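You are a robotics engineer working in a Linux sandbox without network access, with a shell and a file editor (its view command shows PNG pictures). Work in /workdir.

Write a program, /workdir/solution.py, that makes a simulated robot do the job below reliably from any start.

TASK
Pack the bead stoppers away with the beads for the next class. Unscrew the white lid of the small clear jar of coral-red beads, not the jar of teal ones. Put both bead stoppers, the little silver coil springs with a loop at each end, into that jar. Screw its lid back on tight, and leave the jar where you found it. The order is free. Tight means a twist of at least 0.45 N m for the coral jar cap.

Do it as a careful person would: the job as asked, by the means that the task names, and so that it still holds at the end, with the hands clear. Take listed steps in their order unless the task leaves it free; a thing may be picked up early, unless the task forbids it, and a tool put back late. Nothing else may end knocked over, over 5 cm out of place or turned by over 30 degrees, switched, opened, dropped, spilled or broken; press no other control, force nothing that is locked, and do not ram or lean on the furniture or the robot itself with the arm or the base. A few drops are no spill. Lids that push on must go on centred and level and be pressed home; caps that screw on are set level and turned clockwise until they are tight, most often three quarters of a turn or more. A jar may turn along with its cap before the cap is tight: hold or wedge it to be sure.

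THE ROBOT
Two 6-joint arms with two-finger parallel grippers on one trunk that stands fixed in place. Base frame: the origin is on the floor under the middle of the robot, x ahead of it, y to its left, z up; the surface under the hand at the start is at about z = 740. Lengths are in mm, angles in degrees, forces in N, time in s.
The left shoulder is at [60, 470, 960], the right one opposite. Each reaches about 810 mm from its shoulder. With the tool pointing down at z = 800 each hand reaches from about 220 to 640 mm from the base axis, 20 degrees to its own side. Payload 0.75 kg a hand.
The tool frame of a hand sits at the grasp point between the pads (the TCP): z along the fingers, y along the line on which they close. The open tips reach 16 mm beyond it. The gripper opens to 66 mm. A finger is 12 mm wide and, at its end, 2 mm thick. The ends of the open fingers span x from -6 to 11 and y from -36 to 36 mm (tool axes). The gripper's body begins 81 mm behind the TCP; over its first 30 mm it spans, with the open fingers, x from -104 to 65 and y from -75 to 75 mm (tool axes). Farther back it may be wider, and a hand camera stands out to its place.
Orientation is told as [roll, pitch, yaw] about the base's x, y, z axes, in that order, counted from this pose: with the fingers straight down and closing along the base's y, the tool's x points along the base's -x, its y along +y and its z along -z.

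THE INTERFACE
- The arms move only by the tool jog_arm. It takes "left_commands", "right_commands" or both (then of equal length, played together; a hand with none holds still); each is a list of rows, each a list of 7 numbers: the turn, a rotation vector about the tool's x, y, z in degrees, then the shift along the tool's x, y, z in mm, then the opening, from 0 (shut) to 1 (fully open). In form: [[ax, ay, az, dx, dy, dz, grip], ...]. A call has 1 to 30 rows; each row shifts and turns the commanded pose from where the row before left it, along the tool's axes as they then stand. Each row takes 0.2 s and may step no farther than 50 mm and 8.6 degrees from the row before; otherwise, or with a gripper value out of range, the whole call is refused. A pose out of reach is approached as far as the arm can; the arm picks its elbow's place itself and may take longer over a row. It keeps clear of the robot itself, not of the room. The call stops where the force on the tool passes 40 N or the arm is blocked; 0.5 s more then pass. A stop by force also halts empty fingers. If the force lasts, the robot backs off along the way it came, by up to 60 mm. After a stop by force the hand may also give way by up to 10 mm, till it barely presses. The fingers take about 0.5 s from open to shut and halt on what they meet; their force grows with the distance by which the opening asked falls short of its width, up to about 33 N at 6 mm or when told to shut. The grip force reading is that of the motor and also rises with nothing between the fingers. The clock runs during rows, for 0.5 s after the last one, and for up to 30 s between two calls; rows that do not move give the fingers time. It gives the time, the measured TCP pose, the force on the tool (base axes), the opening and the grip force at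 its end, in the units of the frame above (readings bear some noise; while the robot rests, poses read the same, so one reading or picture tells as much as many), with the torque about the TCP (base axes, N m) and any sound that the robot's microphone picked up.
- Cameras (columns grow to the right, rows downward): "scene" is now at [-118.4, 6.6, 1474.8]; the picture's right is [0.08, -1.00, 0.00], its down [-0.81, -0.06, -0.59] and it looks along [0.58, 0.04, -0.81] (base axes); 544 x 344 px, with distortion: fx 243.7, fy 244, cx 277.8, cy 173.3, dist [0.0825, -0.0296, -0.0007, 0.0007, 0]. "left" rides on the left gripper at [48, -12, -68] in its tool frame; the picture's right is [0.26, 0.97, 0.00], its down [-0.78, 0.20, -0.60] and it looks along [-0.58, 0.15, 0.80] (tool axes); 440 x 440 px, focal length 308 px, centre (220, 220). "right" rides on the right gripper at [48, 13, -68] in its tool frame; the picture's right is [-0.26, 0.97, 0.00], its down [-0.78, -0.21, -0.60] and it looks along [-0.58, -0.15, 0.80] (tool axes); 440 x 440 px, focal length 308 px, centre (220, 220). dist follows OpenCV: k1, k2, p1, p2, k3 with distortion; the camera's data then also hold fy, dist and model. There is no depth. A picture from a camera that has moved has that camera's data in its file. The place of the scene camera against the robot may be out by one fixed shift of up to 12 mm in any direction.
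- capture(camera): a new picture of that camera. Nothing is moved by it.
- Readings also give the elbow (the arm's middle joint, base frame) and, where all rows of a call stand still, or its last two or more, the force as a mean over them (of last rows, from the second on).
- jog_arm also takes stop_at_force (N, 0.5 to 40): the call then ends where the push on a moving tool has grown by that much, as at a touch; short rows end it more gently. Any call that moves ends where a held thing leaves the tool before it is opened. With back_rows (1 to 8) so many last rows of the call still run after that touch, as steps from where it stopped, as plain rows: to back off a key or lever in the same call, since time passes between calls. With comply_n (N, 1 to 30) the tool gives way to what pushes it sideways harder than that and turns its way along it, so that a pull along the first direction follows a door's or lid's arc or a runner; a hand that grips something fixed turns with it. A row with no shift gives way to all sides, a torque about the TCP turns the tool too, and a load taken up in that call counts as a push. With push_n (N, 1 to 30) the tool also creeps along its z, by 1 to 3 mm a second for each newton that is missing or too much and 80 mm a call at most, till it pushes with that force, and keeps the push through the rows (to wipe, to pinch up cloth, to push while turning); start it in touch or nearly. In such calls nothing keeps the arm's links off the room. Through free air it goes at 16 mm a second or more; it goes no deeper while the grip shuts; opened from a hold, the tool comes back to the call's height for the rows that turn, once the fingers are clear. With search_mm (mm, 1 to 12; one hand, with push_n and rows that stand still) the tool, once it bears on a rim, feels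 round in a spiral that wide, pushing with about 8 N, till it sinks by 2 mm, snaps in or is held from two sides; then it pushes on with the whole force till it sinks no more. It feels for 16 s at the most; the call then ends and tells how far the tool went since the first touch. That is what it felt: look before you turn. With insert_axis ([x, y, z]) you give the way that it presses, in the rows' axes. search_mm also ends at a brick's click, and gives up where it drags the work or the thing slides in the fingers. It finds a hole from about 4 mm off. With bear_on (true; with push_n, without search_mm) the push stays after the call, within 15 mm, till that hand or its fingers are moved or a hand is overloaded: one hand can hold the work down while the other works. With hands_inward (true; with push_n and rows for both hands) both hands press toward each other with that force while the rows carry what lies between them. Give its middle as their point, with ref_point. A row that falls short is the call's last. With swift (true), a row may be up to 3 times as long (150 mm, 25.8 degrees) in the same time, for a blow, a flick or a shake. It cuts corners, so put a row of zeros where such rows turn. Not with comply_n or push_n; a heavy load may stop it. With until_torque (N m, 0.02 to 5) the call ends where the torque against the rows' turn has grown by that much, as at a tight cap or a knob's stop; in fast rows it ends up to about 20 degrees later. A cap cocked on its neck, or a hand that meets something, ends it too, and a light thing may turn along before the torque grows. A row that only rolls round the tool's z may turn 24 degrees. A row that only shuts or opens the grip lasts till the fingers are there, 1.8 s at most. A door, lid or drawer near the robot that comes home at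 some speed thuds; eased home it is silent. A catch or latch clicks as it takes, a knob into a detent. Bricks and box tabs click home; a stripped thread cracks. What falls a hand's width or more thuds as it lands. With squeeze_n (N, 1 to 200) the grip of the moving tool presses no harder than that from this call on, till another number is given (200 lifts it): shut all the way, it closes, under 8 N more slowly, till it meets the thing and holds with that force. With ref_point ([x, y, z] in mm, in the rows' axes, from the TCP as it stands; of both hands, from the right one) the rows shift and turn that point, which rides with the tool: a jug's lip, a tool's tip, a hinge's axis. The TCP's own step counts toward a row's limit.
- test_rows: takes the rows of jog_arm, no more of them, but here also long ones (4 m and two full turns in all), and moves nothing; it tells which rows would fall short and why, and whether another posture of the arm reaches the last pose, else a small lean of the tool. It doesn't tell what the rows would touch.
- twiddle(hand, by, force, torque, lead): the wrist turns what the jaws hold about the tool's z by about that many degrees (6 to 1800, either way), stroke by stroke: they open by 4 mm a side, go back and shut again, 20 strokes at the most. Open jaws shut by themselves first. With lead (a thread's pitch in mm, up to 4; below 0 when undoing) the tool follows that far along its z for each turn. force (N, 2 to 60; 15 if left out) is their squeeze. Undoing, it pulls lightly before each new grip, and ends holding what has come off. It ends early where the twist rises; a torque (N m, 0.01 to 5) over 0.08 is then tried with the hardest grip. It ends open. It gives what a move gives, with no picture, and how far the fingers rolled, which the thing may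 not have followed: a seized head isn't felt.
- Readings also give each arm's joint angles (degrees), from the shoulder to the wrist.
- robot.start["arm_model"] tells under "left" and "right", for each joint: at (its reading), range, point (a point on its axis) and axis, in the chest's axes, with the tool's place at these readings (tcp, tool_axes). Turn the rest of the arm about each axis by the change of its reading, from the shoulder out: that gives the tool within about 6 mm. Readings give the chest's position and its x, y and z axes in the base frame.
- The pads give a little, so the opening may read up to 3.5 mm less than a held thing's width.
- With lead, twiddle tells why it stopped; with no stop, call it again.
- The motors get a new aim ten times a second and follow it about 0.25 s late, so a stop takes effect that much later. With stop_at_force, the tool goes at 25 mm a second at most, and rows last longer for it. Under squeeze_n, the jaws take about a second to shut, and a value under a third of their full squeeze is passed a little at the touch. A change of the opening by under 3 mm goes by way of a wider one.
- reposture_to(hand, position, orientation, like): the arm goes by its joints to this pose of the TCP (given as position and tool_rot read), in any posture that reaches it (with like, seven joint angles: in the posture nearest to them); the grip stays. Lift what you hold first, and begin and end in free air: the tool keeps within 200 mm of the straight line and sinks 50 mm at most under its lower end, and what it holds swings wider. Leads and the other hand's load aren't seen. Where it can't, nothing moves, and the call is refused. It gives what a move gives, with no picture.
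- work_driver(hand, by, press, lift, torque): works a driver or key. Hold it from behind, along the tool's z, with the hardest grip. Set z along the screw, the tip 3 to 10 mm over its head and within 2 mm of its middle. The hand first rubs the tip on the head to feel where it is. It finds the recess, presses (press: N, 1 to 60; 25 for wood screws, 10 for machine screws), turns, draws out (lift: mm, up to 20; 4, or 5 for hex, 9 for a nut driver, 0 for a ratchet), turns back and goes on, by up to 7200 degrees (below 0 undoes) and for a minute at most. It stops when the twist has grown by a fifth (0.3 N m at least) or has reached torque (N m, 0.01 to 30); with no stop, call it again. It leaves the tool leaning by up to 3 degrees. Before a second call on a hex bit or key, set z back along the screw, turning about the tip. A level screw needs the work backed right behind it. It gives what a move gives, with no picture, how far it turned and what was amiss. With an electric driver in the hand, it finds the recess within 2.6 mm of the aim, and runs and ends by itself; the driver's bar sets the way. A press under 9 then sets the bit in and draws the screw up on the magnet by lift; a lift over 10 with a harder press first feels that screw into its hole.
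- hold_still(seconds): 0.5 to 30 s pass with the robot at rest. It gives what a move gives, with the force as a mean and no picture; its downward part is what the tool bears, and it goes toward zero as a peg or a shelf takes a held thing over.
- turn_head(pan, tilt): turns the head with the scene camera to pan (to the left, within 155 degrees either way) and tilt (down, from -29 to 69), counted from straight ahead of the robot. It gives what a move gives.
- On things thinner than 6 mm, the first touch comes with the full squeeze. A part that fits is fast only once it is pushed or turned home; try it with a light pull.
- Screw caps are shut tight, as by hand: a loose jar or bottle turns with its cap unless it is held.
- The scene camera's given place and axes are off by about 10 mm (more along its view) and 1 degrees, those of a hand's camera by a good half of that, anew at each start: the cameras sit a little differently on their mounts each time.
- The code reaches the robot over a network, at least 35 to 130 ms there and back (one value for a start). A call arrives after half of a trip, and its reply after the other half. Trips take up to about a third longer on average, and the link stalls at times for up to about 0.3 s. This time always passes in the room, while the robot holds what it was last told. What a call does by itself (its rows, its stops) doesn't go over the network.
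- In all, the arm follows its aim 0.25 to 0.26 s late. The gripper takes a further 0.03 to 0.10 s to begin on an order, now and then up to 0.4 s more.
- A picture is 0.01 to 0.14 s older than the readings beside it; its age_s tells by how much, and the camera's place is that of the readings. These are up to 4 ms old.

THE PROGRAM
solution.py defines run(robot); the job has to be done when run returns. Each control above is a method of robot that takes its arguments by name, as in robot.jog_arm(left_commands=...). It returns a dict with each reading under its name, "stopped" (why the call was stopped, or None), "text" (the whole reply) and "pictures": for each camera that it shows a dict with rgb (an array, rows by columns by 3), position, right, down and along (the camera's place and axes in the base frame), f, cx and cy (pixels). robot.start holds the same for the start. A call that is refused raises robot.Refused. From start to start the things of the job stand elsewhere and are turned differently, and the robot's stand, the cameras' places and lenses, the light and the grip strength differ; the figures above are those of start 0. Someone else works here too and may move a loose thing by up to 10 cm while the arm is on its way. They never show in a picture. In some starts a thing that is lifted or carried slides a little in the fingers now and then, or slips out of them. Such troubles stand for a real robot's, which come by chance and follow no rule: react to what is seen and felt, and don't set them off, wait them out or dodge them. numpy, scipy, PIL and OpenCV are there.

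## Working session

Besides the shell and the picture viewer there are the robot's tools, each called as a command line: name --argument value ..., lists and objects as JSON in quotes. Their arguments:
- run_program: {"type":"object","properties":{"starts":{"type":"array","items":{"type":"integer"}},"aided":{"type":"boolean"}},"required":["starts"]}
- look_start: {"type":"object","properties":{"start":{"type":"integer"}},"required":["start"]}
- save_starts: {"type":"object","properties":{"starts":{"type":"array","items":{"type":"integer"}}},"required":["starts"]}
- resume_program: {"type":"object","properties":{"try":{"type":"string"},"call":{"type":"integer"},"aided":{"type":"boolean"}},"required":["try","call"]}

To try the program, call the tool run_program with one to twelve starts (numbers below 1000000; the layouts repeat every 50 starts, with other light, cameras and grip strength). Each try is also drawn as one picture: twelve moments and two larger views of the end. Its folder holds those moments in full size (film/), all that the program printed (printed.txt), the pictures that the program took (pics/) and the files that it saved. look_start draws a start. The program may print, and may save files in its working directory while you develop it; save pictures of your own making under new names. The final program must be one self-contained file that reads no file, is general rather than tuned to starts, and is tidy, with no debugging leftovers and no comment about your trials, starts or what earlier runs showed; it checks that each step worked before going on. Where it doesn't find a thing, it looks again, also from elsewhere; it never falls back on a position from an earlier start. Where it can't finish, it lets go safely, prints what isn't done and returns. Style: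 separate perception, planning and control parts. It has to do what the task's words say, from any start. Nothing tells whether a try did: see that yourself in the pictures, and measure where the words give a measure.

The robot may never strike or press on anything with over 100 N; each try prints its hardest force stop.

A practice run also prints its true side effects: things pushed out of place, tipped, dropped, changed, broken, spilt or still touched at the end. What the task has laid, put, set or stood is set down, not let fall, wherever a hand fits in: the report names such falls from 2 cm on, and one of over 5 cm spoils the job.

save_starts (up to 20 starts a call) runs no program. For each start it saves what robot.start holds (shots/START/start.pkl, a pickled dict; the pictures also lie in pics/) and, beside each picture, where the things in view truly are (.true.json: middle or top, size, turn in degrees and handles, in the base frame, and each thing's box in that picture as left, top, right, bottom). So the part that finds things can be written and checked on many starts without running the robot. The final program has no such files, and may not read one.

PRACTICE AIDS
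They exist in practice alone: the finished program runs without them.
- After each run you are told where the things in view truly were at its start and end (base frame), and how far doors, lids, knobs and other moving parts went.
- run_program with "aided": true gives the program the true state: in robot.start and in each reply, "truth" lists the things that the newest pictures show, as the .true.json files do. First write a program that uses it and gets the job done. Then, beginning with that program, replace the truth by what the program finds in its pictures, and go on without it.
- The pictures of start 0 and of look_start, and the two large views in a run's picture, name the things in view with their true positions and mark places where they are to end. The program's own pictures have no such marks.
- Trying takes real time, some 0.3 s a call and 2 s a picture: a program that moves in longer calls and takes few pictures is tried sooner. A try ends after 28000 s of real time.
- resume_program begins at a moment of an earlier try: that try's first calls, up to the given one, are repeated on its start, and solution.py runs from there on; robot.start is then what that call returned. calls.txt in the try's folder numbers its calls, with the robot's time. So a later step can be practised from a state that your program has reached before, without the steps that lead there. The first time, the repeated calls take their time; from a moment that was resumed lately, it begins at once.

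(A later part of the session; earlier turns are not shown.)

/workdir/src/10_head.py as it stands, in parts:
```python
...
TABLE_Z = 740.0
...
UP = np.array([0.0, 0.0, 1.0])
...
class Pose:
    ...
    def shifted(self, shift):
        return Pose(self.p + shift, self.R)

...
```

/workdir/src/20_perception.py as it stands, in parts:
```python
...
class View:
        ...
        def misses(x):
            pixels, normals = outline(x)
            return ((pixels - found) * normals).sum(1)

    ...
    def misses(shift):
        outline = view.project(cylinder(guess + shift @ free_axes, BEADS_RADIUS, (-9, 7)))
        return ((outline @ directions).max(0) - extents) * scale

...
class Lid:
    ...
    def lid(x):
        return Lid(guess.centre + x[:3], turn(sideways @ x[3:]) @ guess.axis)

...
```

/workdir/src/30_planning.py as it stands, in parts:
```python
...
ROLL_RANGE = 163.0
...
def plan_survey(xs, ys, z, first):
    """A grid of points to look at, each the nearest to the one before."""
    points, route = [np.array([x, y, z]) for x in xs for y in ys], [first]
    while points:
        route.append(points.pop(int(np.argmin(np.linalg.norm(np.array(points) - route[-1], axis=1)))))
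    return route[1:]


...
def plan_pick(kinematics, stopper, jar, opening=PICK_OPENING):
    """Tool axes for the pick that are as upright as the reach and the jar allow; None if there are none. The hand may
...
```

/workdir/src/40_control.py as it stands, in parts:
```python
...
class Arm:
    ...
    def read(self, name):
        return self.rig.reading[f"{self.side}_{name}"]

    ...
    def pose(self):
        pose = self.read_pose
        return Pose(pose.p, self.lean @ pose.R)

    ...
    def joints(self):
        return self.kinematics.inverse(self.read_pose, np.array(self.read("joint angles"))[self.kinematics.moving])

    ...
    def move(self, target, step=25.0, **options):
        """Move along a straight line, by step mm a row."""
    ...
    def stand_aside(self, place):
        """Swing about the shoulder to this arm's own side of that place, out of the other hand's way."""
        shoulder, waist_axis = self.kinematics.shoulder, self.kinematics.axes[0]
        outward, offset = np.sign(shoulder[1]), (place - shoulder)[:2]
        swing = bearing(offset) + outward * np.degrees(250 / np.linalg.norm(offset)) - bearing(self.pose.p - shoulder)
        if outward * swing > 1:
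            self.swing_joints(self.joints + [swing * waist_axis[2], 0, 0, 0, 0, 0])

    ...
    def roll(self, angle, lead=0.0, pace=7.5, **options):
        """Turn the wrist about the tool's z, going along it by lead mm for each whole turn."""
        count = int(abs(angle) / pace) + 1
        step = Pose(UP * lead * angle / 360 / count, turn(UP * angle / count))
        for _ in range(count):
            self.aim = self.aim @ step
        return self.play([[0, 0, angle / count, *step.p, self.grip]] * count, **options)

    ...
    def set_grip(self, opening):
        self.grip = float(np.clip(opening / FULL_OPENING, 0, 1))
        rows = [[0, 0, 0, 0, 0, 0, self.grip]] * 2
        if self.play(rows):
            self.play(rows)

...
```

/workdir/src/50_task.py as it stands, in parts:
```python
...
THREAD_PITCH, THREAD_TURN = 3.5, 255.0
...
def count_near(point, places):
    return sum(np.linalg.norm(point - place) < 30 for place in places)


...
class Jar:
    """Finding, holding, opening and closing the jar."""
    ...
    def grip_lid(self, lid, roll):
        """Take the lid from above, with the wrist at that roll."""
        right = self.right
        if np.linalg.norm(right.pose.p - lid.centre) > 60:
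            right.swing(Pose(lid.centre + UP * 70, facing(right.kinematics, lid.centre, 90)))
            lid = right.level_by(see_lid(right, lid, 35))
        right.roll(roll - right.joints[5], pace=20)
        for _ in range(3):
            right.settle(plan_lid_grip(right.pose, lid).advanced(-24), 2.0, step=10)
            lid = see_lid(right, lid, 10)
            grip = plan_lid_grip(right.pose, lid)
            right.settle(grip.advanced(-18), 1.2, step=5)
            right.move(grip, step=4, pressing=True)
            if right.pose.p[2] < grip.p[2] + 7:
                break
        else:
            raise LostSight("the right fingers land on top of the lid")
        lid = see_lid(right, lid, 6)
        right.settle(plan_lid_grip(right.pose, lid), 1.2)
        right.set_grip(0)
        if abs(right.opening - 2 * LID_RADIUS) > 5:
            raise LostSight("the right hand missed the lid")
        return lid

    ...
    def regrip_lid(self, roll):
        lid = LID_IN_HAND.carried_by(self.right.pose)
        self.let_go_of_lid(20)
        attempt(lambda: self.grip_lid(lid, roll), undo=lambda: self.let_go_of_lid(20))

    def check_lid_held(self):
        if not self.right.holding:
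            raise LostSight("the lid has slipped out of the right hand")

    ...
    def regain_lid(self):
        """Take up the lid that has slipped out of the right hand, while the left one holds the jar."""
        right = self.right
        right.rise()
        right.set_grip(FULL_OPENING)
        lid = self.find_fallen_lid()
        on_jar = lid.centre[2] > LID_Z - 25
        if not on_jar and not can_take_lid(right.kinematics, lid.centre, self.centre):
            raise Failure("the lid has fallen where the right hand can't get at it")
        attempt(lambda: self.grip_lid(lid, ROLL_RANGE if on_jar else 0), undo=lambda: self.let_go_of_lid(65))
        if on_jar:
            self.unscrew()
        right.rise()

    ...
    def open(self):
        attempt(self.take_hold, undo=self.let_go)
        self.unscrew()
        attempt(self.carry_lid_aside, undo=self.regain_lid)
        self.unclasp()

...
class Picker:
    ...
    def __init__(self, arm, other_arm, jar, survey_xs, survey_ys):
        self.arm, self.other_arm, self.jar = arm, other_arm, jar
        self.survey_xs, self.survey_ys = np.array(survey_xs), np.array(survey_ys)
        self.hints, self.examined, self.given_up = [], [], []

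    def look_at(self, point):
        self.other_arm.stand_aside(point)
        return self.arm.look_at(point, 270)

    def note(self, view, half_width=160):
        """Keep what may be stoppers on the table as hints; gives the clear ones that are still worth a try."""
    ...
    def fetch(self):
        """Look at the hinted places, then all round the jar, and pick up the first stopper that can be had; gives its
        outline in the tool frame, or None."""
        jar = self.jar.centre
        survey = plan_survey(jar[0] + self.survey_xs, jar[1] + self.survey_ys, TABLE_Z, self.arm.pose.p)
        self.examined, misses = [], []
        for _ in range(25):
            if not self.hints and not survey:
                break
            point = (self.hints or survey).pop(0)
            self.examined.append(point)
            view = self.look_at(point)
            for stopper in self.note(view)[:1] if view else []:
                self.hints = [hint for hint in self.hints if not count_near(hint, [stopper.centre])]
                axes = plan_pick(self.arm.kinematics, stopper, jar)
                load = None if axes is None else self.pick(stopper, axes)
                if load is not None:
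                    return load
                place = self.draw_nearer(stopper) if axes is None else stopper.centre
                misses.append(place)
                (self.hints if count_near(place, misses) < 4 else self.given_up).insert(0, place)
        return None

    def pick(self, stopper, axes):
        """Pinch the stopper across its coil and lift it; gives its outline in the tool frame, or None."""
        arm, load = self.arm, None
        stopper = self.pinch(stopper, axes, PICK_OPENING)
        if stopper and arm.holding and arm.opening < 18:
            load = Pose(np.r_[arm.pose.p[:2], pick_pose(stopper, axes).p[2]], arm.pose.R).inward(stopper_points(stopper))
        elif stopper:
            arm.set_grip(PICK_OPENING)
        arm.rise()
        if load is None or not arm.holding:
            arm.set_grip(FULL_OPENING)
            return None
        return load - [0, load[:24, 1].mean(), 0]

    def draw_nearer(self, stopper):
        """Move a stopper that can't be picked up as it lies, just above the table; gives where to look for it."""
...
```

```bash
cd /workdir && python3 - <<'E'
s=open('src/50_task.py').read()
a=s.index("        jar = self.jar.centre\n        survey = plan_survey(jar[0] + self.survey_xs"); b=s.index("    def pick(self, stopper, axes):")
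s=s[:a]+'''        jar = self.jar.centre
        survey = plan_survey(jar[0] + self.survey_xs, jar[1] + self.survey_ys, TABLE_Z, self.arm.pose.p)
        self.examined, self.misses = [], []
        for _ in range(25):
            if not self.hints and not survey:
                break
            point = (self.hints or survey).pop(0)
            self.examined.append(point)
            view = self.look_at(point)
            found = self.note(view) if view else []
            load = self.try_for(found[0]) if found else None
            if load is not None:
                return load
        return None

    def try_for(self, stopper):
        """Pick the stopper up or else draw it nearer; gives what pick gives. If it stays on the table, it is noted for
        another try, or given up after several."""
        self.hints = [hint for hint in self.hints if not count_near(hint, [stopper.centre])]
        axes = plan_pick(self.arm.kinematics, stopper, self.jar.centre)
        load = None if axes is None else self.pick(stopper, axes)
        if load is None:
            place = self.draw_nearer(stopper) if axes is None else stopper.centre
            self.misses.append(place)
            if count_near(place, self.misses) < 4:
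                self.hints.insert(0, place)
            else:
                self.given_up.append(place)
        return load

'''+s[b:]
s=s.replace("self.hints, self.examined, self.given_up = [], [], []","self.hints, self.examined, self.misses, self.given_up = [], [], [], []")
open('src/50_task.py','w').write(s)
E
cat > dev/t_liddrop.py <<'E'


_N = dict(aside=0, line=0, un=0)
def _drop(jar, why):
    jar.right.set_grip(66); jar.right.set_grip(0); note('## dropped', why, jar.right.pose.p, jar.right.opening)
def _aside(self):
    n = _N['aside']; _N['aside'] += 1
    self.right.move(self.right.pose.shifted(UP * 20), step=10)
    if n == 0: _drop(self, 'over jar')
    self.right.stand_aside(self.centre)
    if n == 1: _drop(self, 'aside')
    self.check_lid_held()
Jar.carry_lid_aside = _aside
_line = Jar.line_up_lid
def _line2(self, in_hand):
    _N['line'] += 1
    if _N['line'] == 1: _drop(self, 'at seat')
    return _line(self, in_hand)
Jar.line_up_lid = _line2
def _breakaway(self):
    out = []
    for _ in range(16):
        self.right.roll(-0.7); out.append((self.right.twist, round(self.right.joints[5], 1)))
    note('## breakaway', ' '.join(f'{a}@{b}' for a, b in out))
_un = Jar.unscrew
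def _un2(self):
    _N['un'] += 1
    if _N['un'] == 1: _breakaway(self)
    _un(self)
Jar.unscrew = _un2
_ph = Jar.put_home
def _ph2(self):
    self.regrip_lid(100); _breakaway(self); _ph(self)
Jar.put_home = _ph2
E
./build.sh src/50_task.py dev/dbg.py dev/trace.py dev/t_liddrop.py
```

```text
1888 solution.py
```

run_program --starts '[75,76,77,78]' --aided true

```text
start 75: the program ran to its end; ended at 568 s after 327 calls; force stops 0; side effects: jar coral/cap tipped; picture: runs/027_start75/film.png
truly, at the start (base frame, mm): coral bead jar middle [400.0, -200.0, 836.0], turned -90.0 degrees; spring bead stopper middle [385.0, 59.0, 745.0], turned 47.0 degrees; spring bead stopper middle [477.0, 103.0, 745.0], turned -97.0 degrees; coral jar cap middle [400.0, -200.0, 869.0], turned -90.0 degrees; acrylic block middle [400.0, -200.0, 770.0], turned -90.0 degrees; oval resin pendant middle [580.0, -220.0, 742.0], turned -90.0 degrees; round resin pendant middle [580.0, -160.0, 742.0], turned -90.0 degrees; silver band ring middle [550.0, 0.0, 742.0], turned -90.0 degrees; silver signet ring middle [550.0, -40.0, 744.0], turned -90.0 degrees; repair dish middle [590.0, 110.0, 752.0], turned -90.0 degrees; hand mirror middle [635.0, -365.0, 746.0], turned 0.0 degrees
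truly, at the end (base frame, mm): coral bead jar middle [394.0, -185.0, 836.0], turned -22.0 degrees; spring bead stopper middle [398.0, -189.0, 840.0], turned 111.0 degrees; spring bead stopper middle [385.0, -189.0, 835.0], turned -78.0 degrees; coral jar cap middle [262.0, -297.0, 746.0], turned -141.0 degrees; acrylic block middle [401.0, -199.0, 770.0], turned -90.0 degrees; oval resin pendant middle [580.0, -220.0, 742.0], turned -90.0 degrees; silver band ring middle [550.0, 0.0, 742.0], turned -90.0 degrees; round resin pendant middle [580.0, -160.0, 742.0], turned -90.0 degrees; silver signet ring middle [550.0, -40.0, 744.0], turned -90.0 degrees; repair dish middle [590.0, 110.0, 752.0], turned -90.0 degrees; packing drawer middle [454.0, -487.0, 637.0], slid to 0.0 (shut 0.0, open 340.0); bead dish middle [565.0, 260.0, 757.0], turned -90.0 degrees
truly, parts that move: packing drawer slides from 0 (shut) to 340 (open) mm: 0 at the start, 0 to 0 on the way, 0 at the end; tool drawer slides from 0 (shut) to 340 (open) mm: 0 at the start, 0 to 0 on the way, 0 at the end; cleaner start key slides from 0 (shut) to 2 (open) mm: -0 at the start, -0 to -0 on the way, -0 at the end; lamp timer key slides from 0 (shut) to 2 (open) mm: -0 at the start, -0 to -0 on the way, -0 at the end; lamp tray slides from 0 (shut) to 100 (open) mm: 0 at the start, 0 to 0 on the way, 0 at the end; turntable key slides from 0 (shut) to 2 (open) mm: -0 at the start, -0 to -0 on the way, -0 at the end; turntable plate turns from 0 (shut) to 360 (open) degrees: -0 at the start, -0 to -0 on the way, -0 at the end; 10 dollar key slides from 0 (shut) to 2 (open) mm: -0 at the start, -0 to -0 on the way, -0 at the end
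Stopped: the lid doesn't sit on the neck.
Not done: the lid is off.

start 76: the program ran to its end; ended at 1066 s after 640 calls; force stops 0; side effects: jar coral/cap tipped; picture: runs/027_start76/film.png
truly, at the start (base frame, mm): coral bead jar middle [450.0, -150.0, 836.0], turned -90.0 degrees; spring bead stopper middle [419.0, 115.0, 745.0], turned -73.0 degrees; spring bead stopper middle [507.0, 89.0, 745.0], turned -159.0 degrees; coral jar cap middle [450.0, -150.0, 869.0], turned -90.0 degrees; acrylic block middle [450.0, -150.0, 770.0], turned -90.0 degrees; oval resin pendant middle [630.0, -170.0, 742.0], turned -90.0 degrees; round resin pendant middle [630.0, -110.0, 742.0], turned -90.0 degrees; silver signet ring middle [600.0, 10.0, 744.0], turned -90.0 degrees; silver band ring middle [600.0, 50.0, 742.0], turned -90.0 degrees
truly, at the end (base frame, mm): coral bead jar middle [406.0, -68.0, 776.0], turned -128.0 degrees; spring bead stopper middle [399.0, -77.0, 782.0], turned 14.0 degrees; coral jar cap middle [440.0, -164.0, 806.0], turned 170.0 degrees; acrylic block middle [451.0, -158.0, 770.0], turned -84.0 degrees; oval resin pendant middle [630.0, -170.0, 742.0], turned -90.0 degrees; round resin pendant middle [630.0, -110.0, 742.0], turned -90.0 degrees; silver signet ring middle [600.0, 10.0, 744.0], turned -90.0 degrees; silver bangle middle [670.0, 30.0, 743.0], turned -90.0 degrees; tool drawer middle [504.0, 92.0, 637.0], slid to 0.0 (shut 0.0, open 340.0); hand mirror middle [685.0, -315.0, 746.0], turned 0.0 degrees; packing drawer middle [504.0, -437.0, 637.0], slid to 0.0 (shut 0.0, open 340.0); repair dish middle [640.0, 160.0, 752.0], turned -90.0 degrees; bead scale middle [685.0, -510.0,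 749.0], turned -90.0 degrees; lamp tray middle [865.0, -160.0, 759.0], slid to 0.0 (shut 0.0, open 100.0); bead dish middle [615.0, 310.0, 757.0], turned -90.0 degrees; bead scale tare button middle [599.0, -565.0, 759.0], slid to -0.0 (shut 0.0, open 2.0)
truly, parts that move: bead scale tare button slides from 0 (shut) to 2 (open) mm: -0 at the start, -0 to -0 on the way, -0 at the end; packing drawer slides from 0 (shut) to 340 (open) mm: 0 at the start, 0 to 0 on the way, 0 at the end; tool drawer slides from 0 (shut) to 340 (open) mm: 0 at the start, 0 to 0 on the way, 0 at the end; lamp timer key slides from 0 (shut) to 2 (open) mm: -0 at the start, -0 to -0 on the way, -0 at the end; lamp tray slides from 0 (shut) to 100 (open) mm: 0 at the start, 0 to 0 on the way, 0 at the end; cleaner start key slides from 0 (shut) to 2 (open) mm: -0 at the start, -0 to -0 on the way, -0 at the end; turntable key slides from 0 (shut) to 2 (open) mm: -0 at the start, -0 to -0 on the way, -0 at the end; turntable plate turns from 0 (shut) to 360 (open) degrees: -0 at the start, -0 to -0 on the way, -0 at the end
Stopped: the lid doesn't come off.
Not done: the lid is loose.

start 77: the program ran to its end; ended at 486 s after 272 calls; force stops 0; side effects: jar coral/cap tipped; picture: runs/027_start77/film.png
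truly, at the start (base frame, mm): coral bead jar middle [400.0, -150.0, 836.0], turned -90.0 degrees; spring bead stopper middle [356.0, 112.0, 745.0], turned -72.0 degrees; spring bead stopper middle [421.0, 162.0, 745.0], turned -56.0 degrees; coral jar cap middle [400.0, -150.0, 869.0], turned -90.0 degrees; acrylic block middle [400.0, -150.0, 770.0], turned -90.0 degrees; oval resin pendant middle [580.0, -170.0, 742.0], turned -90.0 degrees; round resin pendant middle [580.0, -110.0, 742.0], turned -90.0 degrees; silver band ring middle [550.0, 50.0, 742.0], turned -90.0 degrees; silver signet ring middle [550.0, 10.0, 744.0], turned -90.0 degrees
truly, at the end (base frame, mm): coral bead jar middle [396.0, -139.0, 836.0], turned -174.0 degrees; spring bead stopper middle [400.0, -144.0, 843.0], turned -28.0 degrees; spring bead stopper middle [382.0, -146.0, 835.0], turned -59.0 degrees; coral jar cap middle [289.0, -299.0, 746.0], turned -7.0 degrees; acrylic block middle [401.0, -149.0, 770.0], turned -90.0 degrees; oval resin pendant middle [580.0, -170.0, 742.0], turned -90.0 degrees; packing drawer middle [454.0, -437.0, 637.0], slid to 0.0 (shut 0.0, open 340.0); round resin pendant middle [580.0, -110.0, 742.0], turned -90.0 degrees; silver band ring middle [550.0, 50.0, 742.0], turned -90.0 degrees; bead scale tare button middle [549.0, -565.0, 759.0], slid to -0.0 (shut 0.0, open 2.0); silver signet ring middle [550.0, 10.0, 744.0], turned -90.0 degrees; repair dish middle [590.0, 160.0, 752.0], turned -90.0 degrees; hand mirror middle [635.0, -315.0, 746.0], turned 0.0 degrees
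truly, parts that move: packing drawer slides from 0 (shut) to 340 (open) mm: 0 at the start, 0 to 0 on the way, 0 at the end; tool drawer slides from 0 (shut) to 340 (open) mm: 0 at the start, 0 to 0 on the way, 0 at the end; cleaner start key slides from 0 (shut) to 2 (open) mm: -0 at the start, -0 to -0 on the way, -0 at the end; bead scale tare button slides from 0 (shut) to 2 (open) mm: -0 at the start, -0 to -0 on the way, -0 at the end; lamp timer key slides from 0 (shut) to 2 (open) mm: -0 at the start, -0 to -0 on the way, -0 at the end; lamp tray slides from 0 (shut) to 100 (open) mm: 0 at the start, 0 to 0 on the way, 0 at the end; turntable key slides from 0 (shut) to 2 (open) mm: -0 at the start, -0 to -0 on the way, -0 at the end; turntable plate turns from 0 (shut) to 360 (open) degrees: -0 at the start, -0 to -0 on the way, -0 at the end
Stopped: the lid doesn't sit on the neck.
Not done: the lid is off.

start 78: the program ran to its end; ended at 814 s after 439 calls; force stops 0; side effects: none; picture: runs/027_start78/film.png
truly, at the start (base frame, mm): coral bead jar middle [400.0, -100.0, 836.0], turned -90.0 degrees; spring bead stopper middle [393.0, 174.0, 745.0], turned -174.0 degrees; spring bead stopper middle [483.0, 105.0, 745.0], turned -108.0 degrees; coral jar cap middle [400.0, -100.0, 869.0], turned -90.0 degrees; acrylic block middle [400.0, -100.0, 770.0], turned -90.0 degrees; silver band ring middle [550.0, 100.0, 742.0], turned -90.0 degrees; silver signet ring middle [550.0, 60.0, 744.0], turned -90.0 degrees; repair dish middle [590.0, 210.0, 752.0], turned -90.0 degrees; bead dish middle [565.0, 360.0, 757.0], turned -90.0 degrees; tool drawer middle [454.0, 142.0, 637.0], slid to 0.0 (shut 0.0, open 340.0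)
truly, at the end (base frame, mm): coral bead jar middle [379.0, -81.0, 836.0], turned 160.0 degrees; spring bead stopper middle [378.0, -86.0, 837.0], turned 36.0 degrees; spring bead stopper middle [365.0, -77.0, 833.0], turned -130.0 degrees; coral jar cap middle [297.0, -206.0, 746.0], turned 133.0 degrees; acrylic block middle [403.0, -104.0, 770.0], turned -88.0 degrees; oval resin pendant middle [580.0, -120.0, 742.0], turned -90.0 degrees; round resin pendant middle [580.0, -60.0, 742.0], turned -90.0 degrees; silver band ring middle [550.0, 100.0, 742.0], turned -90.0 degrees; silver signet ring middle [550.0, 60.0, 744.0], turned -90.0 degrees; packing drawer middle [454.0, -387.0, 637.0], slid to 0.0 (shut 0.0, open 340.0); repair dish middle [590.0, 210.0, 752.0], turned -90.0 degrees; bead dish middle [565.0, 360.0, 757.0], turned -90.0 degrees; tool drawer middle [454.0, 142.0, 637.0], slid to 0.0 (shut 0.0, open 340.0); hand mirror middle [635.0, -265.0, 746.0], turned 0.0 degrees
truly, parts that move: tool drawer slides from 0 (shut) to 340 (open) mm: 0 at the start, 0 to 0 on the way, 0 at the end; bead scale tare button slides from 0 (shut) to 2 (open) mm: -0 at the start, -0 to -0 on the way, -0 at the end; packing drawer slides from 0 (shut) to 340 (open) mm: 0 at the start, 0 to 0 on the way, 0 at the end; 10 dollar key slides from 0 (shut) to 2 (open) mm: -0 at the start, -0 to -0 on the way, -0 at the end; lamp timer key slides from 0 (shut) to 2 (open) mm: -0 at the start, -0 to -0 on the way, -0 at the end; lamp tray slides from 0 (shut) to 100 (open) mm: 0 at the start, 0 to 0 on the way, 0 at the end; cleaner start key slides from 0 (shut) to 2 (open) mm: -0 at the start, -0 to -0 on the way, -0 at the end; turntable key slides from 0 (shut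) to 2 (open) mm: -0 at the start, -0 to -0 on the way, -0 at the end
Stopped: the lid doesn't sit on the neck.
Not done: the lid is off.
```

```bash
cd /workdir && for s in 75 76 77 78; do echo == $s; grep -E '##|!!|RAISED|find_fallen|regain|unscrew|grip_lid|lid_lies|lid_in_hand' runs/027_start$s/trace.txt | sed -E 's/; the commanded.* F/ F/; s/ stopper\[.*//' | cut -c1-250 | head -34; done
```

```text
== 75
86 grip_lid lid[ 397.  -197.1  873.5] ax[-0.   0.7] s0.99 op 52.2/58.0 v17  
## breakaway -0.11@161.6 -0.17@161.6 -0.47@161.6 -0.62@161.5 -0.75@161.5 -0.94@160.9 -1.03@160.6 -0.88@159.5 -1.0@159.2 -0.9@158.6 -0.9@157.6 -0.93@156.8 -0.95@156.2 -0.96@155.3 -0.95@154.6 -0.89@153.7
109 unscrew  op 52.2/58.0 v18  
## dropped over jar [ 396.7 -197.3  915.7] 0.0
118 check_lid_held RAISED the lid has slipped out of the right hand v18 ead jar[400, -202, 840]y-89t0 jar cap[400, -201, 877]y-122t0
127 find_fallen_lid lid[ 397.9 -193.2  874.6] ax[-4.1  1.7] s0.93 op 52.3/66.1 v19  
151 grip_lid lid[ 397.1 -197.6  878.2] ax[0.8 0.9] s0.98 op 52.3/56.4 v22  
   ## left opening 52.3 -> 50.3 at 161.2 pos [395.5, -193.3, 834.8]
163 unscrew  op 50.3/56.1 v23  
163 regain_lid  op 50.3/56.1 v23  
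   ## sound 169.4 ['heard: thud']
## dropped aside [ 493.3 -428.4  923.4] 0.0
171 check_lid_held RAISED the lid has slipped out of the right hand v23 ead jar[396, -192, 841]y-22t12 jar cap[496, -429, 746]y163t180
186 find_fallen_lid lid[ 503.4 -428.   744.6] ax[-1.9 -0.8] s1.00 op 50.3/65.9 v25  
210 grip_lid lid[ 497.9 -430.7  745.7] ax[ 1.4 -0.2] s1.00 op 50.2/59.0 v28  
   ## right opening 59.0 -> 58.0 at 214.9 pos [494.5, -430.7, 911.8]
215 regain_lid  op 50.2/58.0 v28  
   ## right opening 57.9 -> 56.5 at 400.4 pos [388.6, -182.7, 909.2]
400 lid_in_hand lid[ 1.6 -0.2 10. ] ax[-0.4  0.2] s0.99 op 53.3/56.5 v49  ead jar[393, -185, 837]y-22t0 jar cap[394, -187, 897]y18t180
## dropped at seat [ 387.2 -183.9  898. ] 56.3
415 lid_lies_at False op 53.3/56.3 v52  
432 lid_lies_at False op 53.3/56.2 v53  
445 lid_lies_at False op 53.3/56.2 v57  
459 lid_lies_at False op 53.3/56.2 v58  
478 lid_lies_at False op 53.3/56.2 v63  
495 lid_lies_at False op 53.3/56.2 v64  
508 lid_lies_at False op 53.3/56.2 v68  
526 lid_lies_at False op 53.3/56.2 v69  
528 seat_lid RAISED the lid doesn't sit on the neck v70 ead jar[394, -185, 836]y-22t0 jar cap[382, -181, 886]y18t180
== 76
75 grip_lid lid[ 447.9 -147.9  871.6] ax[0.1 0.2] s1.00 op 53.3/58.7 v15  
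## breakaway -0.1@160.6 -0.21@160.5 -0.45@160.4 -0.58@160.4 -0.68@160.1 -0.63@158.9 -0.46@158.0 -0.71@157.9 -0.86@157.7 -0.91@157.5 -0.96@156.5 -0.92@155.8 -0.91@155.4 -0.91@154.5 -0.89@153.8 -0.91@153.0
99 unscrew  op 52.2/58.7 v16  
## dropped over jar [ 446.4 -146.3  909.5] 0.0
106 check_lid_held RAISED the lid has slipped out of the right hand v16 ead jar[450, -150, 837]y-87t0 jar cap[450, -150, 874]y-123t0
115 find_fallen_lid lid[ 448.7 -149.5  875.3] ax[-1.4  0.3] s0.90 op 52.2/66.0 v17  
139 grip_lid lid[ 447.8 -148.   876. ] ax[0.9 0.9] s1.00 op 52.4/56.2 v20  
   ## left opening 52.4 -> 47.7 at 149.1 pos [464.3, -131.7, 835.8]
151 lid_in_hand lid[ 0.  -0.2  9.4] ax[-7.8  0.7] s0.99 op 47.7/56.0 v23  ead jar[440, -131, 841]y-14t13 jar cap[445, -139, 889]y-160t7
151 unscrew  op 47.7/56.0 v23  
151 regain_lid  op 47.7/56.0 v23  
   ## sound 160.9 ['heard: thud']
## dropped aside [ 558.5 -372.2  917.4] 0.0
162 check_lid_held RAISED the lid has slipped out of the right hand v23 ead jar[440, -131, 841]y-14t13 jar cap[562, -377, 746]y172t0
177 find_fallen_lid lid[ 564.8 -380.5  741.3] ax[-5.4 -1.1] s1.00 op 47.7/66.2 v25  
202 grip_lid lid[ 562.1 -376.7  744.8] ax[ 0.3 -0.4] s1.00 op 47.7/59.2 v28  
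206 regain_lid  op 47.7/59.2 v28  
372 lid_in_hand lid[ 0.9 -0.1 11. ] ax[-0.1  0.5] s1.00 op 53.0/59.2 v49  ead jar[438, -128, 838]y-14t0 jar cap[439, -127, 899]y8t1
## dropped at seat [ 435.1 -125.5  899.9] 0.1
409 lid_lies_at False op 52.9/0.1 v55  
428 lid_lies_at True op 52.9/0.1 v56  
428 check_lid_held RAISED the lid has slipped out of the right hand v56 ead jar[436, -128, 837]y-14t3 jar cap[435, -127, 873]y9t3
440 find_fallen_lid lid[ 440.3 -137.5  876.3] ax[ 3.3 -8. ] s0.99 op 52.9/65.8 v57  
465 grip_lid lid[ 442.6 -136.7  878. ] ax[ 1.7 -1.1] s0.95 op 52.9/57.0 v60  
   ## left opening 52.9 -> 48.7 at 474.4 pos [450.4, -110.0, 836.7]
   ## right opening 57.0 -> 57.7 at 474.4 pos [440.2, -130.5, 894.8]
476 lid_in_hand lid[ 0.1 -0.3 10.3] ax[ 6.4 -7.5] s0.99 op 48.7/57.7 v63  ead jar[429, -116, 844]y74t31 jar cap[440, -132, 890]y-37t10
476 unscrew  op 48.7/57.7 v63  
476 regain_lid  op 48.7/57.7 v63  
476 lid_in_hand lid[ 0.2 -0.3 10.3] ax[ 6.3 -7.5] s0.99 op 48.7/57.7 v64  ead jar[429, -116, 844]y74t31 jar cap[440, -132, 890]y-37t10
482 lid_in_hand lid[ 0.1 -0.4 10.4] ax[ 6.5 -7.3] s0.99 op 48.7/57.7 v67  ead jar[430, -116, 844]y74t31 jar cap[439, -128, 885]y-37t1
494 lid_in_hand lid[ 0.1 -0.3 10.4] ax[ 7.4 -7.2] s0.97 op 48.7/57.7 v70  ead jar[431, -115, 843]y74t31 jar cap[437, -127, 884]y-37t1
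500 lid_in_hand lid[ 0.1 -0.3 10.3] ax[10.5 -7.4] s0.99 op 48.7/57.7 v73  ead jar[429, -113, 829]y73t33 jar cap[436, -126, 869]y-36t3
500 lid_lies_at True op 48.7/57.7 v73  
== 77
76 grip_lid lid[ 397.6 -146.6  869. ] ax[1.1 0.6] s0.99 op 52.2/58.9 v17  
## breakaway -0.26@162.5 -0.36@162.5 -0.46@162.5 -0.57@162.4 -0.82@162.1 -0.87@161.6 -1.0@161.6 -1.0@160.7 -1.0@160.1 -0.98@159.5 -0.99@158.2 -1.0@157.7 -0.97@157.2 -0.98@156.7 -0.93@155.5 -0.95@154.8
100 unscrew  op 51.9/58.9 v18  
## dropped over jar [ 397.  -146.8  911.9] 0.1
108 check_lid_held RAISED the lid has slipped out of the right hand v18 ead jar[399, -150, 836]y-89t0 jar cap[400, -150, 873]y-121t0
117 find_fallen_lid lid[ 398.1 -143.2  870.1] ax[ 1.  -0.5] s0.97 op 51.9/66.0 v19  
131 grip_lid lid[ 397.8 -146.4  872.2] ax[0.6 0.4] s0.98 op 52.0/56.1 v22  
   ## left opening 52.0 -> 50.7 at 141.3 pos [402.0, -138.7, 841.4]
143 unscrew  op 50.7/56.1 v23  
145 regain_lid  op 50.7/56.1 v23  
   ## sound 151.3 ['heard: thud']
## dropped aside [ 515.8 -362.7  937.6] 0.0
153 check_lid_held RAISED the lid has slipped out of the right hand v23 ead jar[393, -142, 838]y-173t4 jar cap[440, -510, 746]y-65t180
167 find_fallen_lid lid[ 443.8 -515.5  741.9] ax[-3.4 -7.8] s0.91 op 50.7/65.7 v25  
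181 grip_lid lid[ 440.6 -511.   746.5] ax[ 1.3 -0.1] s0.96 op 50.7/58.0 v28  
185 regain_lid  op 50.7/58.0 v28  
308 lid_in_hand lid[ 0.2 -0.2  9.6] ax[-0.3  0. ] s0.97 op 52.8/57.8 v46  ead jar[395, -140, 836]y-175t0 jar cap[394, -142, 894]y153t180
## dropped at seat [ 391.4 -137.2  893.5] 57.5
319 lid_lies_at False op 52.8/57.5 v49  
337 lid_lies_at False op 52.8/57.5 v50  
358 lid_lies_at False op 52.8/57.5 v55  
372 lid_lies_at False op 52.8/57.4 v56  
392 lid_lies_at False op 53.3/57.2 v62  
410 lid_lies_at False op 53.3/57.2 v63  
424 lid_lies_at False op 53.3/57.2 v67  
442 lid_lies_at False op 53.3/57.1 v68  
444 seat_lid RAISED the lid doesn't sit on the neck v69 ead jar[396, -139, 836]y-174t1 jar cap[402, -136, 883]y154t179
== 78
76 grip_lid lid[ 400.8 -102.7  869.5] ax[0.7 1.2] s0.99 op 53.0/59.2 v15  
## breakaway -0.12@163.3 -0.19@163.3 -0.5@163.1 -0.61@163.0 -0.69@162.5 -0.77@162.1 -0.67@161.3 -0.62@160.4 -0.55@159.5 -0.6@158.8 -0.76@158.8 -0.9@158.6 -0.98@158.4 -1.02@157.3 -1.02@156.7 -1.0@156.1
101 unscrew  op 52.0/59.2 v16  
## dropped over jar [ 400.4 -101.3  911.5] 0.1
109 check_lid_held RAISED the lid has slipped out of the right hand v16 ead jar[399, -101, 836]y-86t0 jar cap[399, -101, 873]y-120t0
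118 find_fallen_lid lid[ 400.2 -102.2  870.6] ax[-1.7  0.1] s0.98 op 52.2/65.7 v17  
131 grip_lid lid[ 400.1 -102.6  872.1] ax[0.8 0.5] s0.98 op 52.2/56.4 v20  
   ## left opening 52.2 -> 49.3 at 141.2 pos [379.4, -105.4, 836.5]
143 unscrew  op 49.3/56.5 v21  
146 regain_lid  op 49.3/56.5 v21  
   ## sound 151.8 ['heard: thud']
## dropped aside [ 537.  -309.1  934.8] 0.0
153 check_lid_held RAISED the lid has slipped out of the right hand v21 ead jar[390, -90, 837]y-150t3 jar cap[526, -329, 746]y179t0
168 find_fallen_lid lid[ 523.3 -326.3  742. ] ax[9.5 3.3] s1.00 op 49.3/65.9 v23  
188 grip_lid lid[ 527.7 -328.   744.4] ax[ 0.7 -0.4] s1.00 op 49.5/58.9 v26  
192 regain_lid  op 49.5/58.9 v26  
349 lid_in_hand lid[ 0.5 -0.1 10.6] ax[0.  0.6] s0.99 op 53.0/58.7 v47  ead jar[390, -90, 837]y-153t0 jar cap[393, -89, 899]y14t1
## dropped at seat [391.4 -91.6 895.4] 0.2
383 lid_lies_at True op 53.0/0.2 v53  
383 check_lid_held RAISED the lid has slipped out of the right hand v53 ead jar[389, -90, 837]y-153t0 jar cap[389, -90, 873]y14t0
392 find_fallen_lid lid[390.8 -91.1 870.9] ax[-1.3  0.1] s0.94 op 53.0/65.7 v54  
410 grip_lid lid[390.5 -91.4 872.4] ax[0.7 0.3] s0.98 op 53.0/56.6 v57  
   ## left opening 53.0 -> 50.1 at 420.5 pos [367.9, -93.1, 835.5]
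   ## right opening 56.6 -> 57.3 at 420.5 pos [383.6, -83.3, 882.7]
422 unscrew  op 50.1/57.3 v58  
425 regain_lid  op 50.1/57.3 v58  
425 lid_in_hand lid[-0.8 -0.3  9.6] ax[2.5 0.8] s0.97 op 50.1/57.3 v59  ead jar[380, -80, 837]y164t2 jar cap[381, -83, 906]y-23t3
448 lid_lies_at False op 50.1/57.3 v63  
466 lid_lies_at True op 50.1/57.5 v64  
466 lid_in_hand lid[-0.9 -0.2  9.5] ax[3.8 0.9] s1.00 op 50.1/57.5 v65  ead jar[382, -77, 836]y164t1 jar cap[387, -88, 877]y-24t0
   ## right opening 57.5 -> 56.6 at 478.3 pos [382.6, -80.8, 880.6]
512 grip_lid lid[382.3 -82.1 872.3] ax[ 2.3 -1.9] s0.99 op 50.1/56.2 v67  
512 regrip_lid  op 50.1/56.2 v67  
555 grip_lid lid[382.5 -80.8 871.7] ax[ 1.5 -0.6] s1.00 op 49.8/56.0 v69  
```

```bash
cd /workdir && python3 - <<'E'
def sub(path, pairs):
    s=open(path).read()
    for a,b in pairs:
        assert s.count(a)==1,(path,a,s.count(a))
        s=s.replace(a,b)
    open(path,'w').write(s)
sub('src/50_task.py',[
("self.grip_lid(lid, ROLL_RANGE if on_jar else 0)","self.grip_lid(lid, -ROLL_RANGE if on_jar else 0)"),
("""        right = self.right
        self.lid_state = "loose"
        for _ in range(3):
            right.roll(-ROLL_RANGE - right.joints[5], THREAD_PITCH)
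""","""        \"\"\"Turn the wrist back to its end and lift the lid. If that wasn't enough, go on, but with a light twist only.\"\"\"
        right = self.right
        self.lid_state = "loose"
        for most_torque in (3.0, 0.4, 0.4):
            right.roll(-ROLL_RANGE - right.joints[5], THREAD_PITCH, until_torque=most_torque)
"""),
])
E
./build.sh src/50_task.py dev/dbg.py dev/trace.py dev/t_liddrop.py
```

```text
1889 solution.py
```

run_program --starts '[76,78,79,80]' --aided true

```text
start 76: the program ran to its end; ended at 461 s after 313 calls; force stops 0; side effects: none; picture: runs/028_start76/film.png
truly, at the start (base frame, mm): coral bead jar middle [450.0, -150.0, 836.0], turned -90.0 degrees; spring bead stopper middle [419.0, 115.0, 745.0], turned -73.0 degrees; spring bead stopper middle [507.0, 89.0, 745.0], turned -159.0 degrees; coral jar cap middle [450.0, -150.0, 869.0], turned -90.0 degrees; acrylic block middle [450.0, -150.0, 770.0], turned -90.0 degrees; oval resin pendant middle [630.0, -170.0, 742.0], turned -90.0 degrees; round resin pendant middle [630.0, -110.0, 742.0], turned -90.0 degrees; silver signet ring middle [600.0, 10.0, 744.0], turned -90.0 degrees; silver band ring middle [600.0, 50.0, 742.0], turned -90.0 degrees
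truly, at the end (base frame, mm): coral bead jar middle [450.0, -152.0, 836.0], turned -86.0 degrees; spring bead stopper middle [445.0, -157.0, 838.0], turned -83.0 degrees; spring bead stopper middle [459.0, -149.0, 840.0], turned 116.0 degrees; coral jar cap middle [450.0, -152.0, 870.0], turned 151.0 degrees; acrylic block middle [450.0, -150.0, 770.0], turned -90.0 degrees; oval resin pendant middle [630.0, -170.0, 742.0], turned -90.0 degrees; round resin pendant middle [630.0, -110.0, 742.0], turned -90.0 degrees; tool drawer middle [504.0, 92.0, 637.0], slid to 0.0 (shut 0.0, open 340.0); silver bangle middle [670.0, 30.0, 743.0], turned -90.0 degrees; repair dish middle [640.0, 160.0, 752.0], turned -90.0 degrees; hand mirror middle [685.0, -315.0, 746.0], turned 0.0 degrees; packing drawer middle [504.0, -437.0, 637.0], slid to 0.0 (shut 0.0, open 340.0)
truly, parts that move: bead scale tare button slides from 0 (shut) to 2 (open) mm: -0 at the start, -0 to -0 on the way, -0 at the end; packing drawer slides from 0 (shut) to 340 (open) mm: 0 at the start, 0 to 0 on the way, 0 at the end; tool drawer slides from 0 (shut) to 340 (open) mm: 0 at the start, 0 to 0 on the way, 0 at the end; lamp timer key slides from 0 (shut) to 2 (open) mm: -0 at the start, -0 to -0 on the way, -0 at the end; lamp tray slides from 0 (shut) to 100 (open) mm: 0 at the start, 0 to 0 on the way, 0 at the end; cleaner start key slides from 0 (shut) to 2 (open) mm: -0 at the start, -0 to -0 on the way, -0 at the end; turntable plate turns from 0 (shut) to 360 (open) degrees: -0 at the start, -0 to -0 on the way, -0 at the end; turntable key slides from 0 (shut) to 2 (open) mm: -0 at the start, -0 to -0 on the way, -0 at the end
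Both stoppers are in the jar and its lid is tight.

start 78: the program ran to its end; ended at 454 s after 301 calls; force stops 0; side effects: none; picture: runs/028_start78/film.png
truly, at the start (base frame, mm): coral bead jar middle [400.0, -100.0, 836.0], turned -90.0 degrees; spring bead stopper middle [393.0, 174.0, 745.0], turned -174.0 degrees; spring bead stopper middle [483.0, 105.0, 745.0], turned -108.0 degrees; coral jar cap middle [400.0, -100.0, 869.0], turned -90.0 degrees; acrylic block middle [400.0, -100.0, 770.0], turned -90.0 degrees; silver band ring middle [550.0, 100.0, 742.0], turned -90.0 degrees; silver signet ring middle [550.0, 60.0, 744.0], turned -90.0 degrees; repair dish middle [590.0, 210.0, 752.0], turned -90.0 degrees; bead dish middle [565.0, 360.0, 757.0], turned -90.0 degrees; tool drawer middle [454.0, 142.0, 637.0], slid to 0.0 (shut 0.0, open 340.0)
truly, at the end (base frame, mm): coral bead jar middle [401.0, -101.0, 836.0], turned -84.0 degrees; spring bead stopper middle [402.0, -104.0, 834.0], turned 128.0 degrees; spring bead stopper middle [391.0, -110.0, 833.0], turned -60.0 degrees; coral jar cap middle [401.0, -101.0, 870.0], turned 146.0 degrees; acrylic block middle [400.0, -100.0, 770.0], turned -90.0 degrees; silver signet ring middle [550.0, 60.0, 744.0], turned -90.0 degrees; oval resin pendant middle [580.0, -120.0, 742.0], turned -90.0 degrees; round resin pendant middle [580.0, -60.0, 742.0], turned -90.0 degrees; tool drawer middle [454.0, 142.0, 637.0], slid to 0.0 (shut 0.0, open 340.0); silver bangle middle [620.0, 80.0, 743.0], turned -90.0 degrees; repair dish middle [590.0, 210.0, 752.0], turned -90.0 degrees; hand mirror middle [640.0, -263.0, 746.0], turned -1.0 degrees; packing drawer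 middle [454.0, -387.0, 637.0], slid to 0.0 (shut 0.0, open 340.0); bead dish middle [565.0, 360.0, 757.0], turned -90.0 degrees
truly, parts that move: tool drawer slides from 0 (shut) to 340 (open) mm: 0 at the start, 0 to 0 on the way, 0 at the end; bead scale tare button slides from 0 (shut) to 2 (open) mm: -0 at the start, -0 to -0 on the way, -0 at the end; packing drawer slides from 0 (shut) to 340 (open) mm: 0 at the start, 0 to 0 on the way, 0 at the end; 10 dollar key slides from 0 (shut) to 2 (open) mm: -0 at the start, -0 to -0 on the way, -0 at the end; lamp timer key slides from 0 (shut) to 2 (open) mm: -0 at the start, -0 to -0 on the way, -0 at the end; lamp tray slides from 0 (shut) to 100 (open) mm: 0 at the start, 0 to 0 on the way, 0 at the end; cleaner start key slides from 0 (shut) to 2 (open) mm: -0 at the start, -0 to -0 on the way, -0 at the end; turntable key slides from 0 (shut) to 2 (open) mm: -0 at the start, -0 to -0 on the way, -0 at the end
Both stoppers are in the jar and its lid is tight.

start 79: the program ran to its end; ended at 522 s after 299 calls; force stops 5, the hardest at 40 N; side effects: jar coral tipped; jar coral was pushed out of place; picture: runs/028_start79/film.png
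truly, at the start (base frame, mm): coral bead jar middle [350.0, -100.0, 836.0], turned -90.0 degrees; spring bead stopper middle [314.0, 205.0, 745.0], turned -73.0 degrees; spring bead stopper middle [451.0, 145.0, 745.0], turned -53.0 degrees; coral jar cap middle [350.0, -100.0, 869.0], turned -90.0 degrees; acrylic block middle [350.0, -100.0, 770.0], turned -90.0 degrees; oval resin pendant middle [530.0, -120.0, 742.0], turned -90.0 degrees; round resin pendant middle [530.0, -60.0, 742.0], turned -90.0 degrees; silver band ring middle [500.0, 100.0, 742.0], turned -90.0 degrees; silver signet ring middle [500.0, 60.0, 744.0], turned -90.0 degrees; repair dish middle [540.0, 210.0, 752.0], turned -90.0 degrees
truly, at the end (base frame, mm): coral bead jar middle [449.0, -130.0, 781.0], turned -54.0 degrees; spring bead stopper middle [450.0, -130.0, 761.0], turned -106.0 degrees; acrylic block middle [349.0, -99.0, 770.0], turned -90.0 degrees; coral jar cap middle [449.0, -130.0, 746.0], turned -70.0 degrees; bead scale tare button middle [499.0, -515.0, 759.0], slid to -0.0 (shut 0.0, open 2.0); round resin pendant middle [530.0, -60.0, 742.0], turned -90.0 degrees; coin middle [475.0, -605.0, 741.0], turned -90.0 degrees; 10 dollar key middle [518.0, -604.0, 761.0], slid to -0.0 (shut 0.0, open 2.0); coin middle [475.0, -640.0, 741.0], turned -90.0 degrees; oval resin pendant middle [530.0, -120.0, 742.0], turned -90.0 degrees; 25 dollar key middle [518.0, -626.0, 761.0], slid to -0.0 (shut 0.0, open 2.0); silver bangle middle [570.0, 80.0, 743.0], turned -90.0 degrees; 50 dollar key middle [518.0, -648.0, 761.0], slid to -0.0 (shut 0.0, open 2.0); coin middle [475.0, -675.0, 741.0], turned -90.0 degrees; reader OK key middle [518.0, -674.0, 761.0], slid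 to -0.0 (shut 0.0, open 2.0); repair dish middle [540.0, 210.0, 752.0], turned -90.0 degrees
truly, parts that move: turntable key slides from 0 (shut) to 2 (open) mm: -0 at the start, -0 to -0 on the way, -0 at the end; lamp timer key slides from 0 (shut) to 2 (open) mm: -0 at the start, -0 to -0 on the way, -0 at the end; bead scale tare button slides from 0 (shut) to 2 (open) mm: -0 at the start, -0 to -0 on the way, -0 at the end; 10 dollar key slides from 0 (shut) to 2 (open) mm: -0 at the start, -0 to -0 on the way, -0 at the end; lamp tray slides from 0 (shut) to 100 (open) mm: 0 at the start, 0 to 0 on the way, 0 at the end; cleaner start key slides from 0 (shut) to 2 (open) mm: -0 at the start, -0 to -0 on the way, -0 at the end; turntable plate turns from 0 (shut) to 360 (open) degrees: -0 at the start, -0 to -0 on the way, -0 at the end; 25 dollar key slides from 0 (shut) to 2 (open) mm: -0 at the start, -0 to -0 on the way, -0 at the end
Stopped: the lid has slipped out of the right hand and wasn't found again.
Not done: the lid is off.

start 80: the program ran to its end; ended at 215 s after 129 calls; force stops 0; side effects: none; picture: runs/028_start80/film.png
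truly, at the start (base frame, mm): coral bead jar middle [350.0, -150.0, 836.0], turned -90.0 degrees; spring bead stopper middle [309.0, 151.0, 745.0], turned -4.0 degrees; spring bead stopper middle [398.0, 63.0, 745.0], turned -116.0 degrees; coral jar cap middle [350.0, -150.0, 869.0], turned -90.0 degrees; acrylic block middle [350.0, -150.0, 770.0], turned -90.0 degrees; oval resin pendant middle [530.0, -170.0, 742.0], turned -90.0 degrees; silver band ring middle [500.0, 50.0, 742.0], turned -90.0 degrees; round resin pendant middle [530.0, -110.0, 742.0], turned -90.0 degrees; silver signet ring middle [500.0, 10.0, 744.0], turned -90.0 degrees; repair dish middle [540.0, 160.0, 752.0], turned -90.0 degrees; silver bangle middle [570.0, 30.0, 743.0], turned -90.0 degrees; bead dish middle [515.0, 310.0, 757.0], turned -90.0 degrees
truly, at the end (base frame, mm): coral bead jar middle [350.0, -151.0, 836.0], turned -90.0 degrees; acrylic block middle [350.0, -150.0, 770.0], turned -90.0 degrees; round resin pendant middle [530.0, -110.0, 742.0], turned -90.0 degrees; oval resin pendant middle [530.0, -170.0, 742.0], turned -90.0 degrees; silver bangle middle [570.0, 30.0, 743.0], turned -90.0 degrees; coral jar cap middle [474.0, -358.0, 746.0], turned -161.0 degrees; repair dish middle [540.0, 160.0, 752.0], turned -90.0 degrees; hand mirror middle [585.0, -315.0, 746.0], turned 0.0 degrees; bead dish middle [515.0, 310.0, 757.0], turned -90.0 degrees; lamp tray middle [765.0, -160.0, 759.0], slid to 0.0 (shut 0.0, open 100.0)
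truly, parts that move: turntable key slides from 0 (shut) to 2 (open) mm: -0 at the start, -0 to -0 on the way, -0 at the end; cleaner start key slides from 0 (shut) to 2 (open) mm: -0 at the start, -0 to -0 on the way, -0 at the end; bead scale tare button slides from 0 (shut) to 2 (open) mm: -0 at the start, -0 to -0 on the way, -0 at the end; lamp timer key slides from 0 (shut) to 2 (open) mm: -0 at the start, -0 to -0 on the way, -0 at the end; lamp tray slides from 0 (shut) to 100 (open) mm: 0 at the start, 0 to 0 on the way, 0 at the end; turntable plate turns from 0 (shut) to 360 (open) degrees: -0 at the start, -0 to -0 on the way, -0 at the end; cleaner lid turns from 0 (shut) to 100 (open) degrees: -0 at the start, -0 to -0 on the way, -0 at the end
Stopped: the right camera doesn't find the lid.
Not done: the lid is off; 2 of 2 stoppers were not seen to go into the jar.
```

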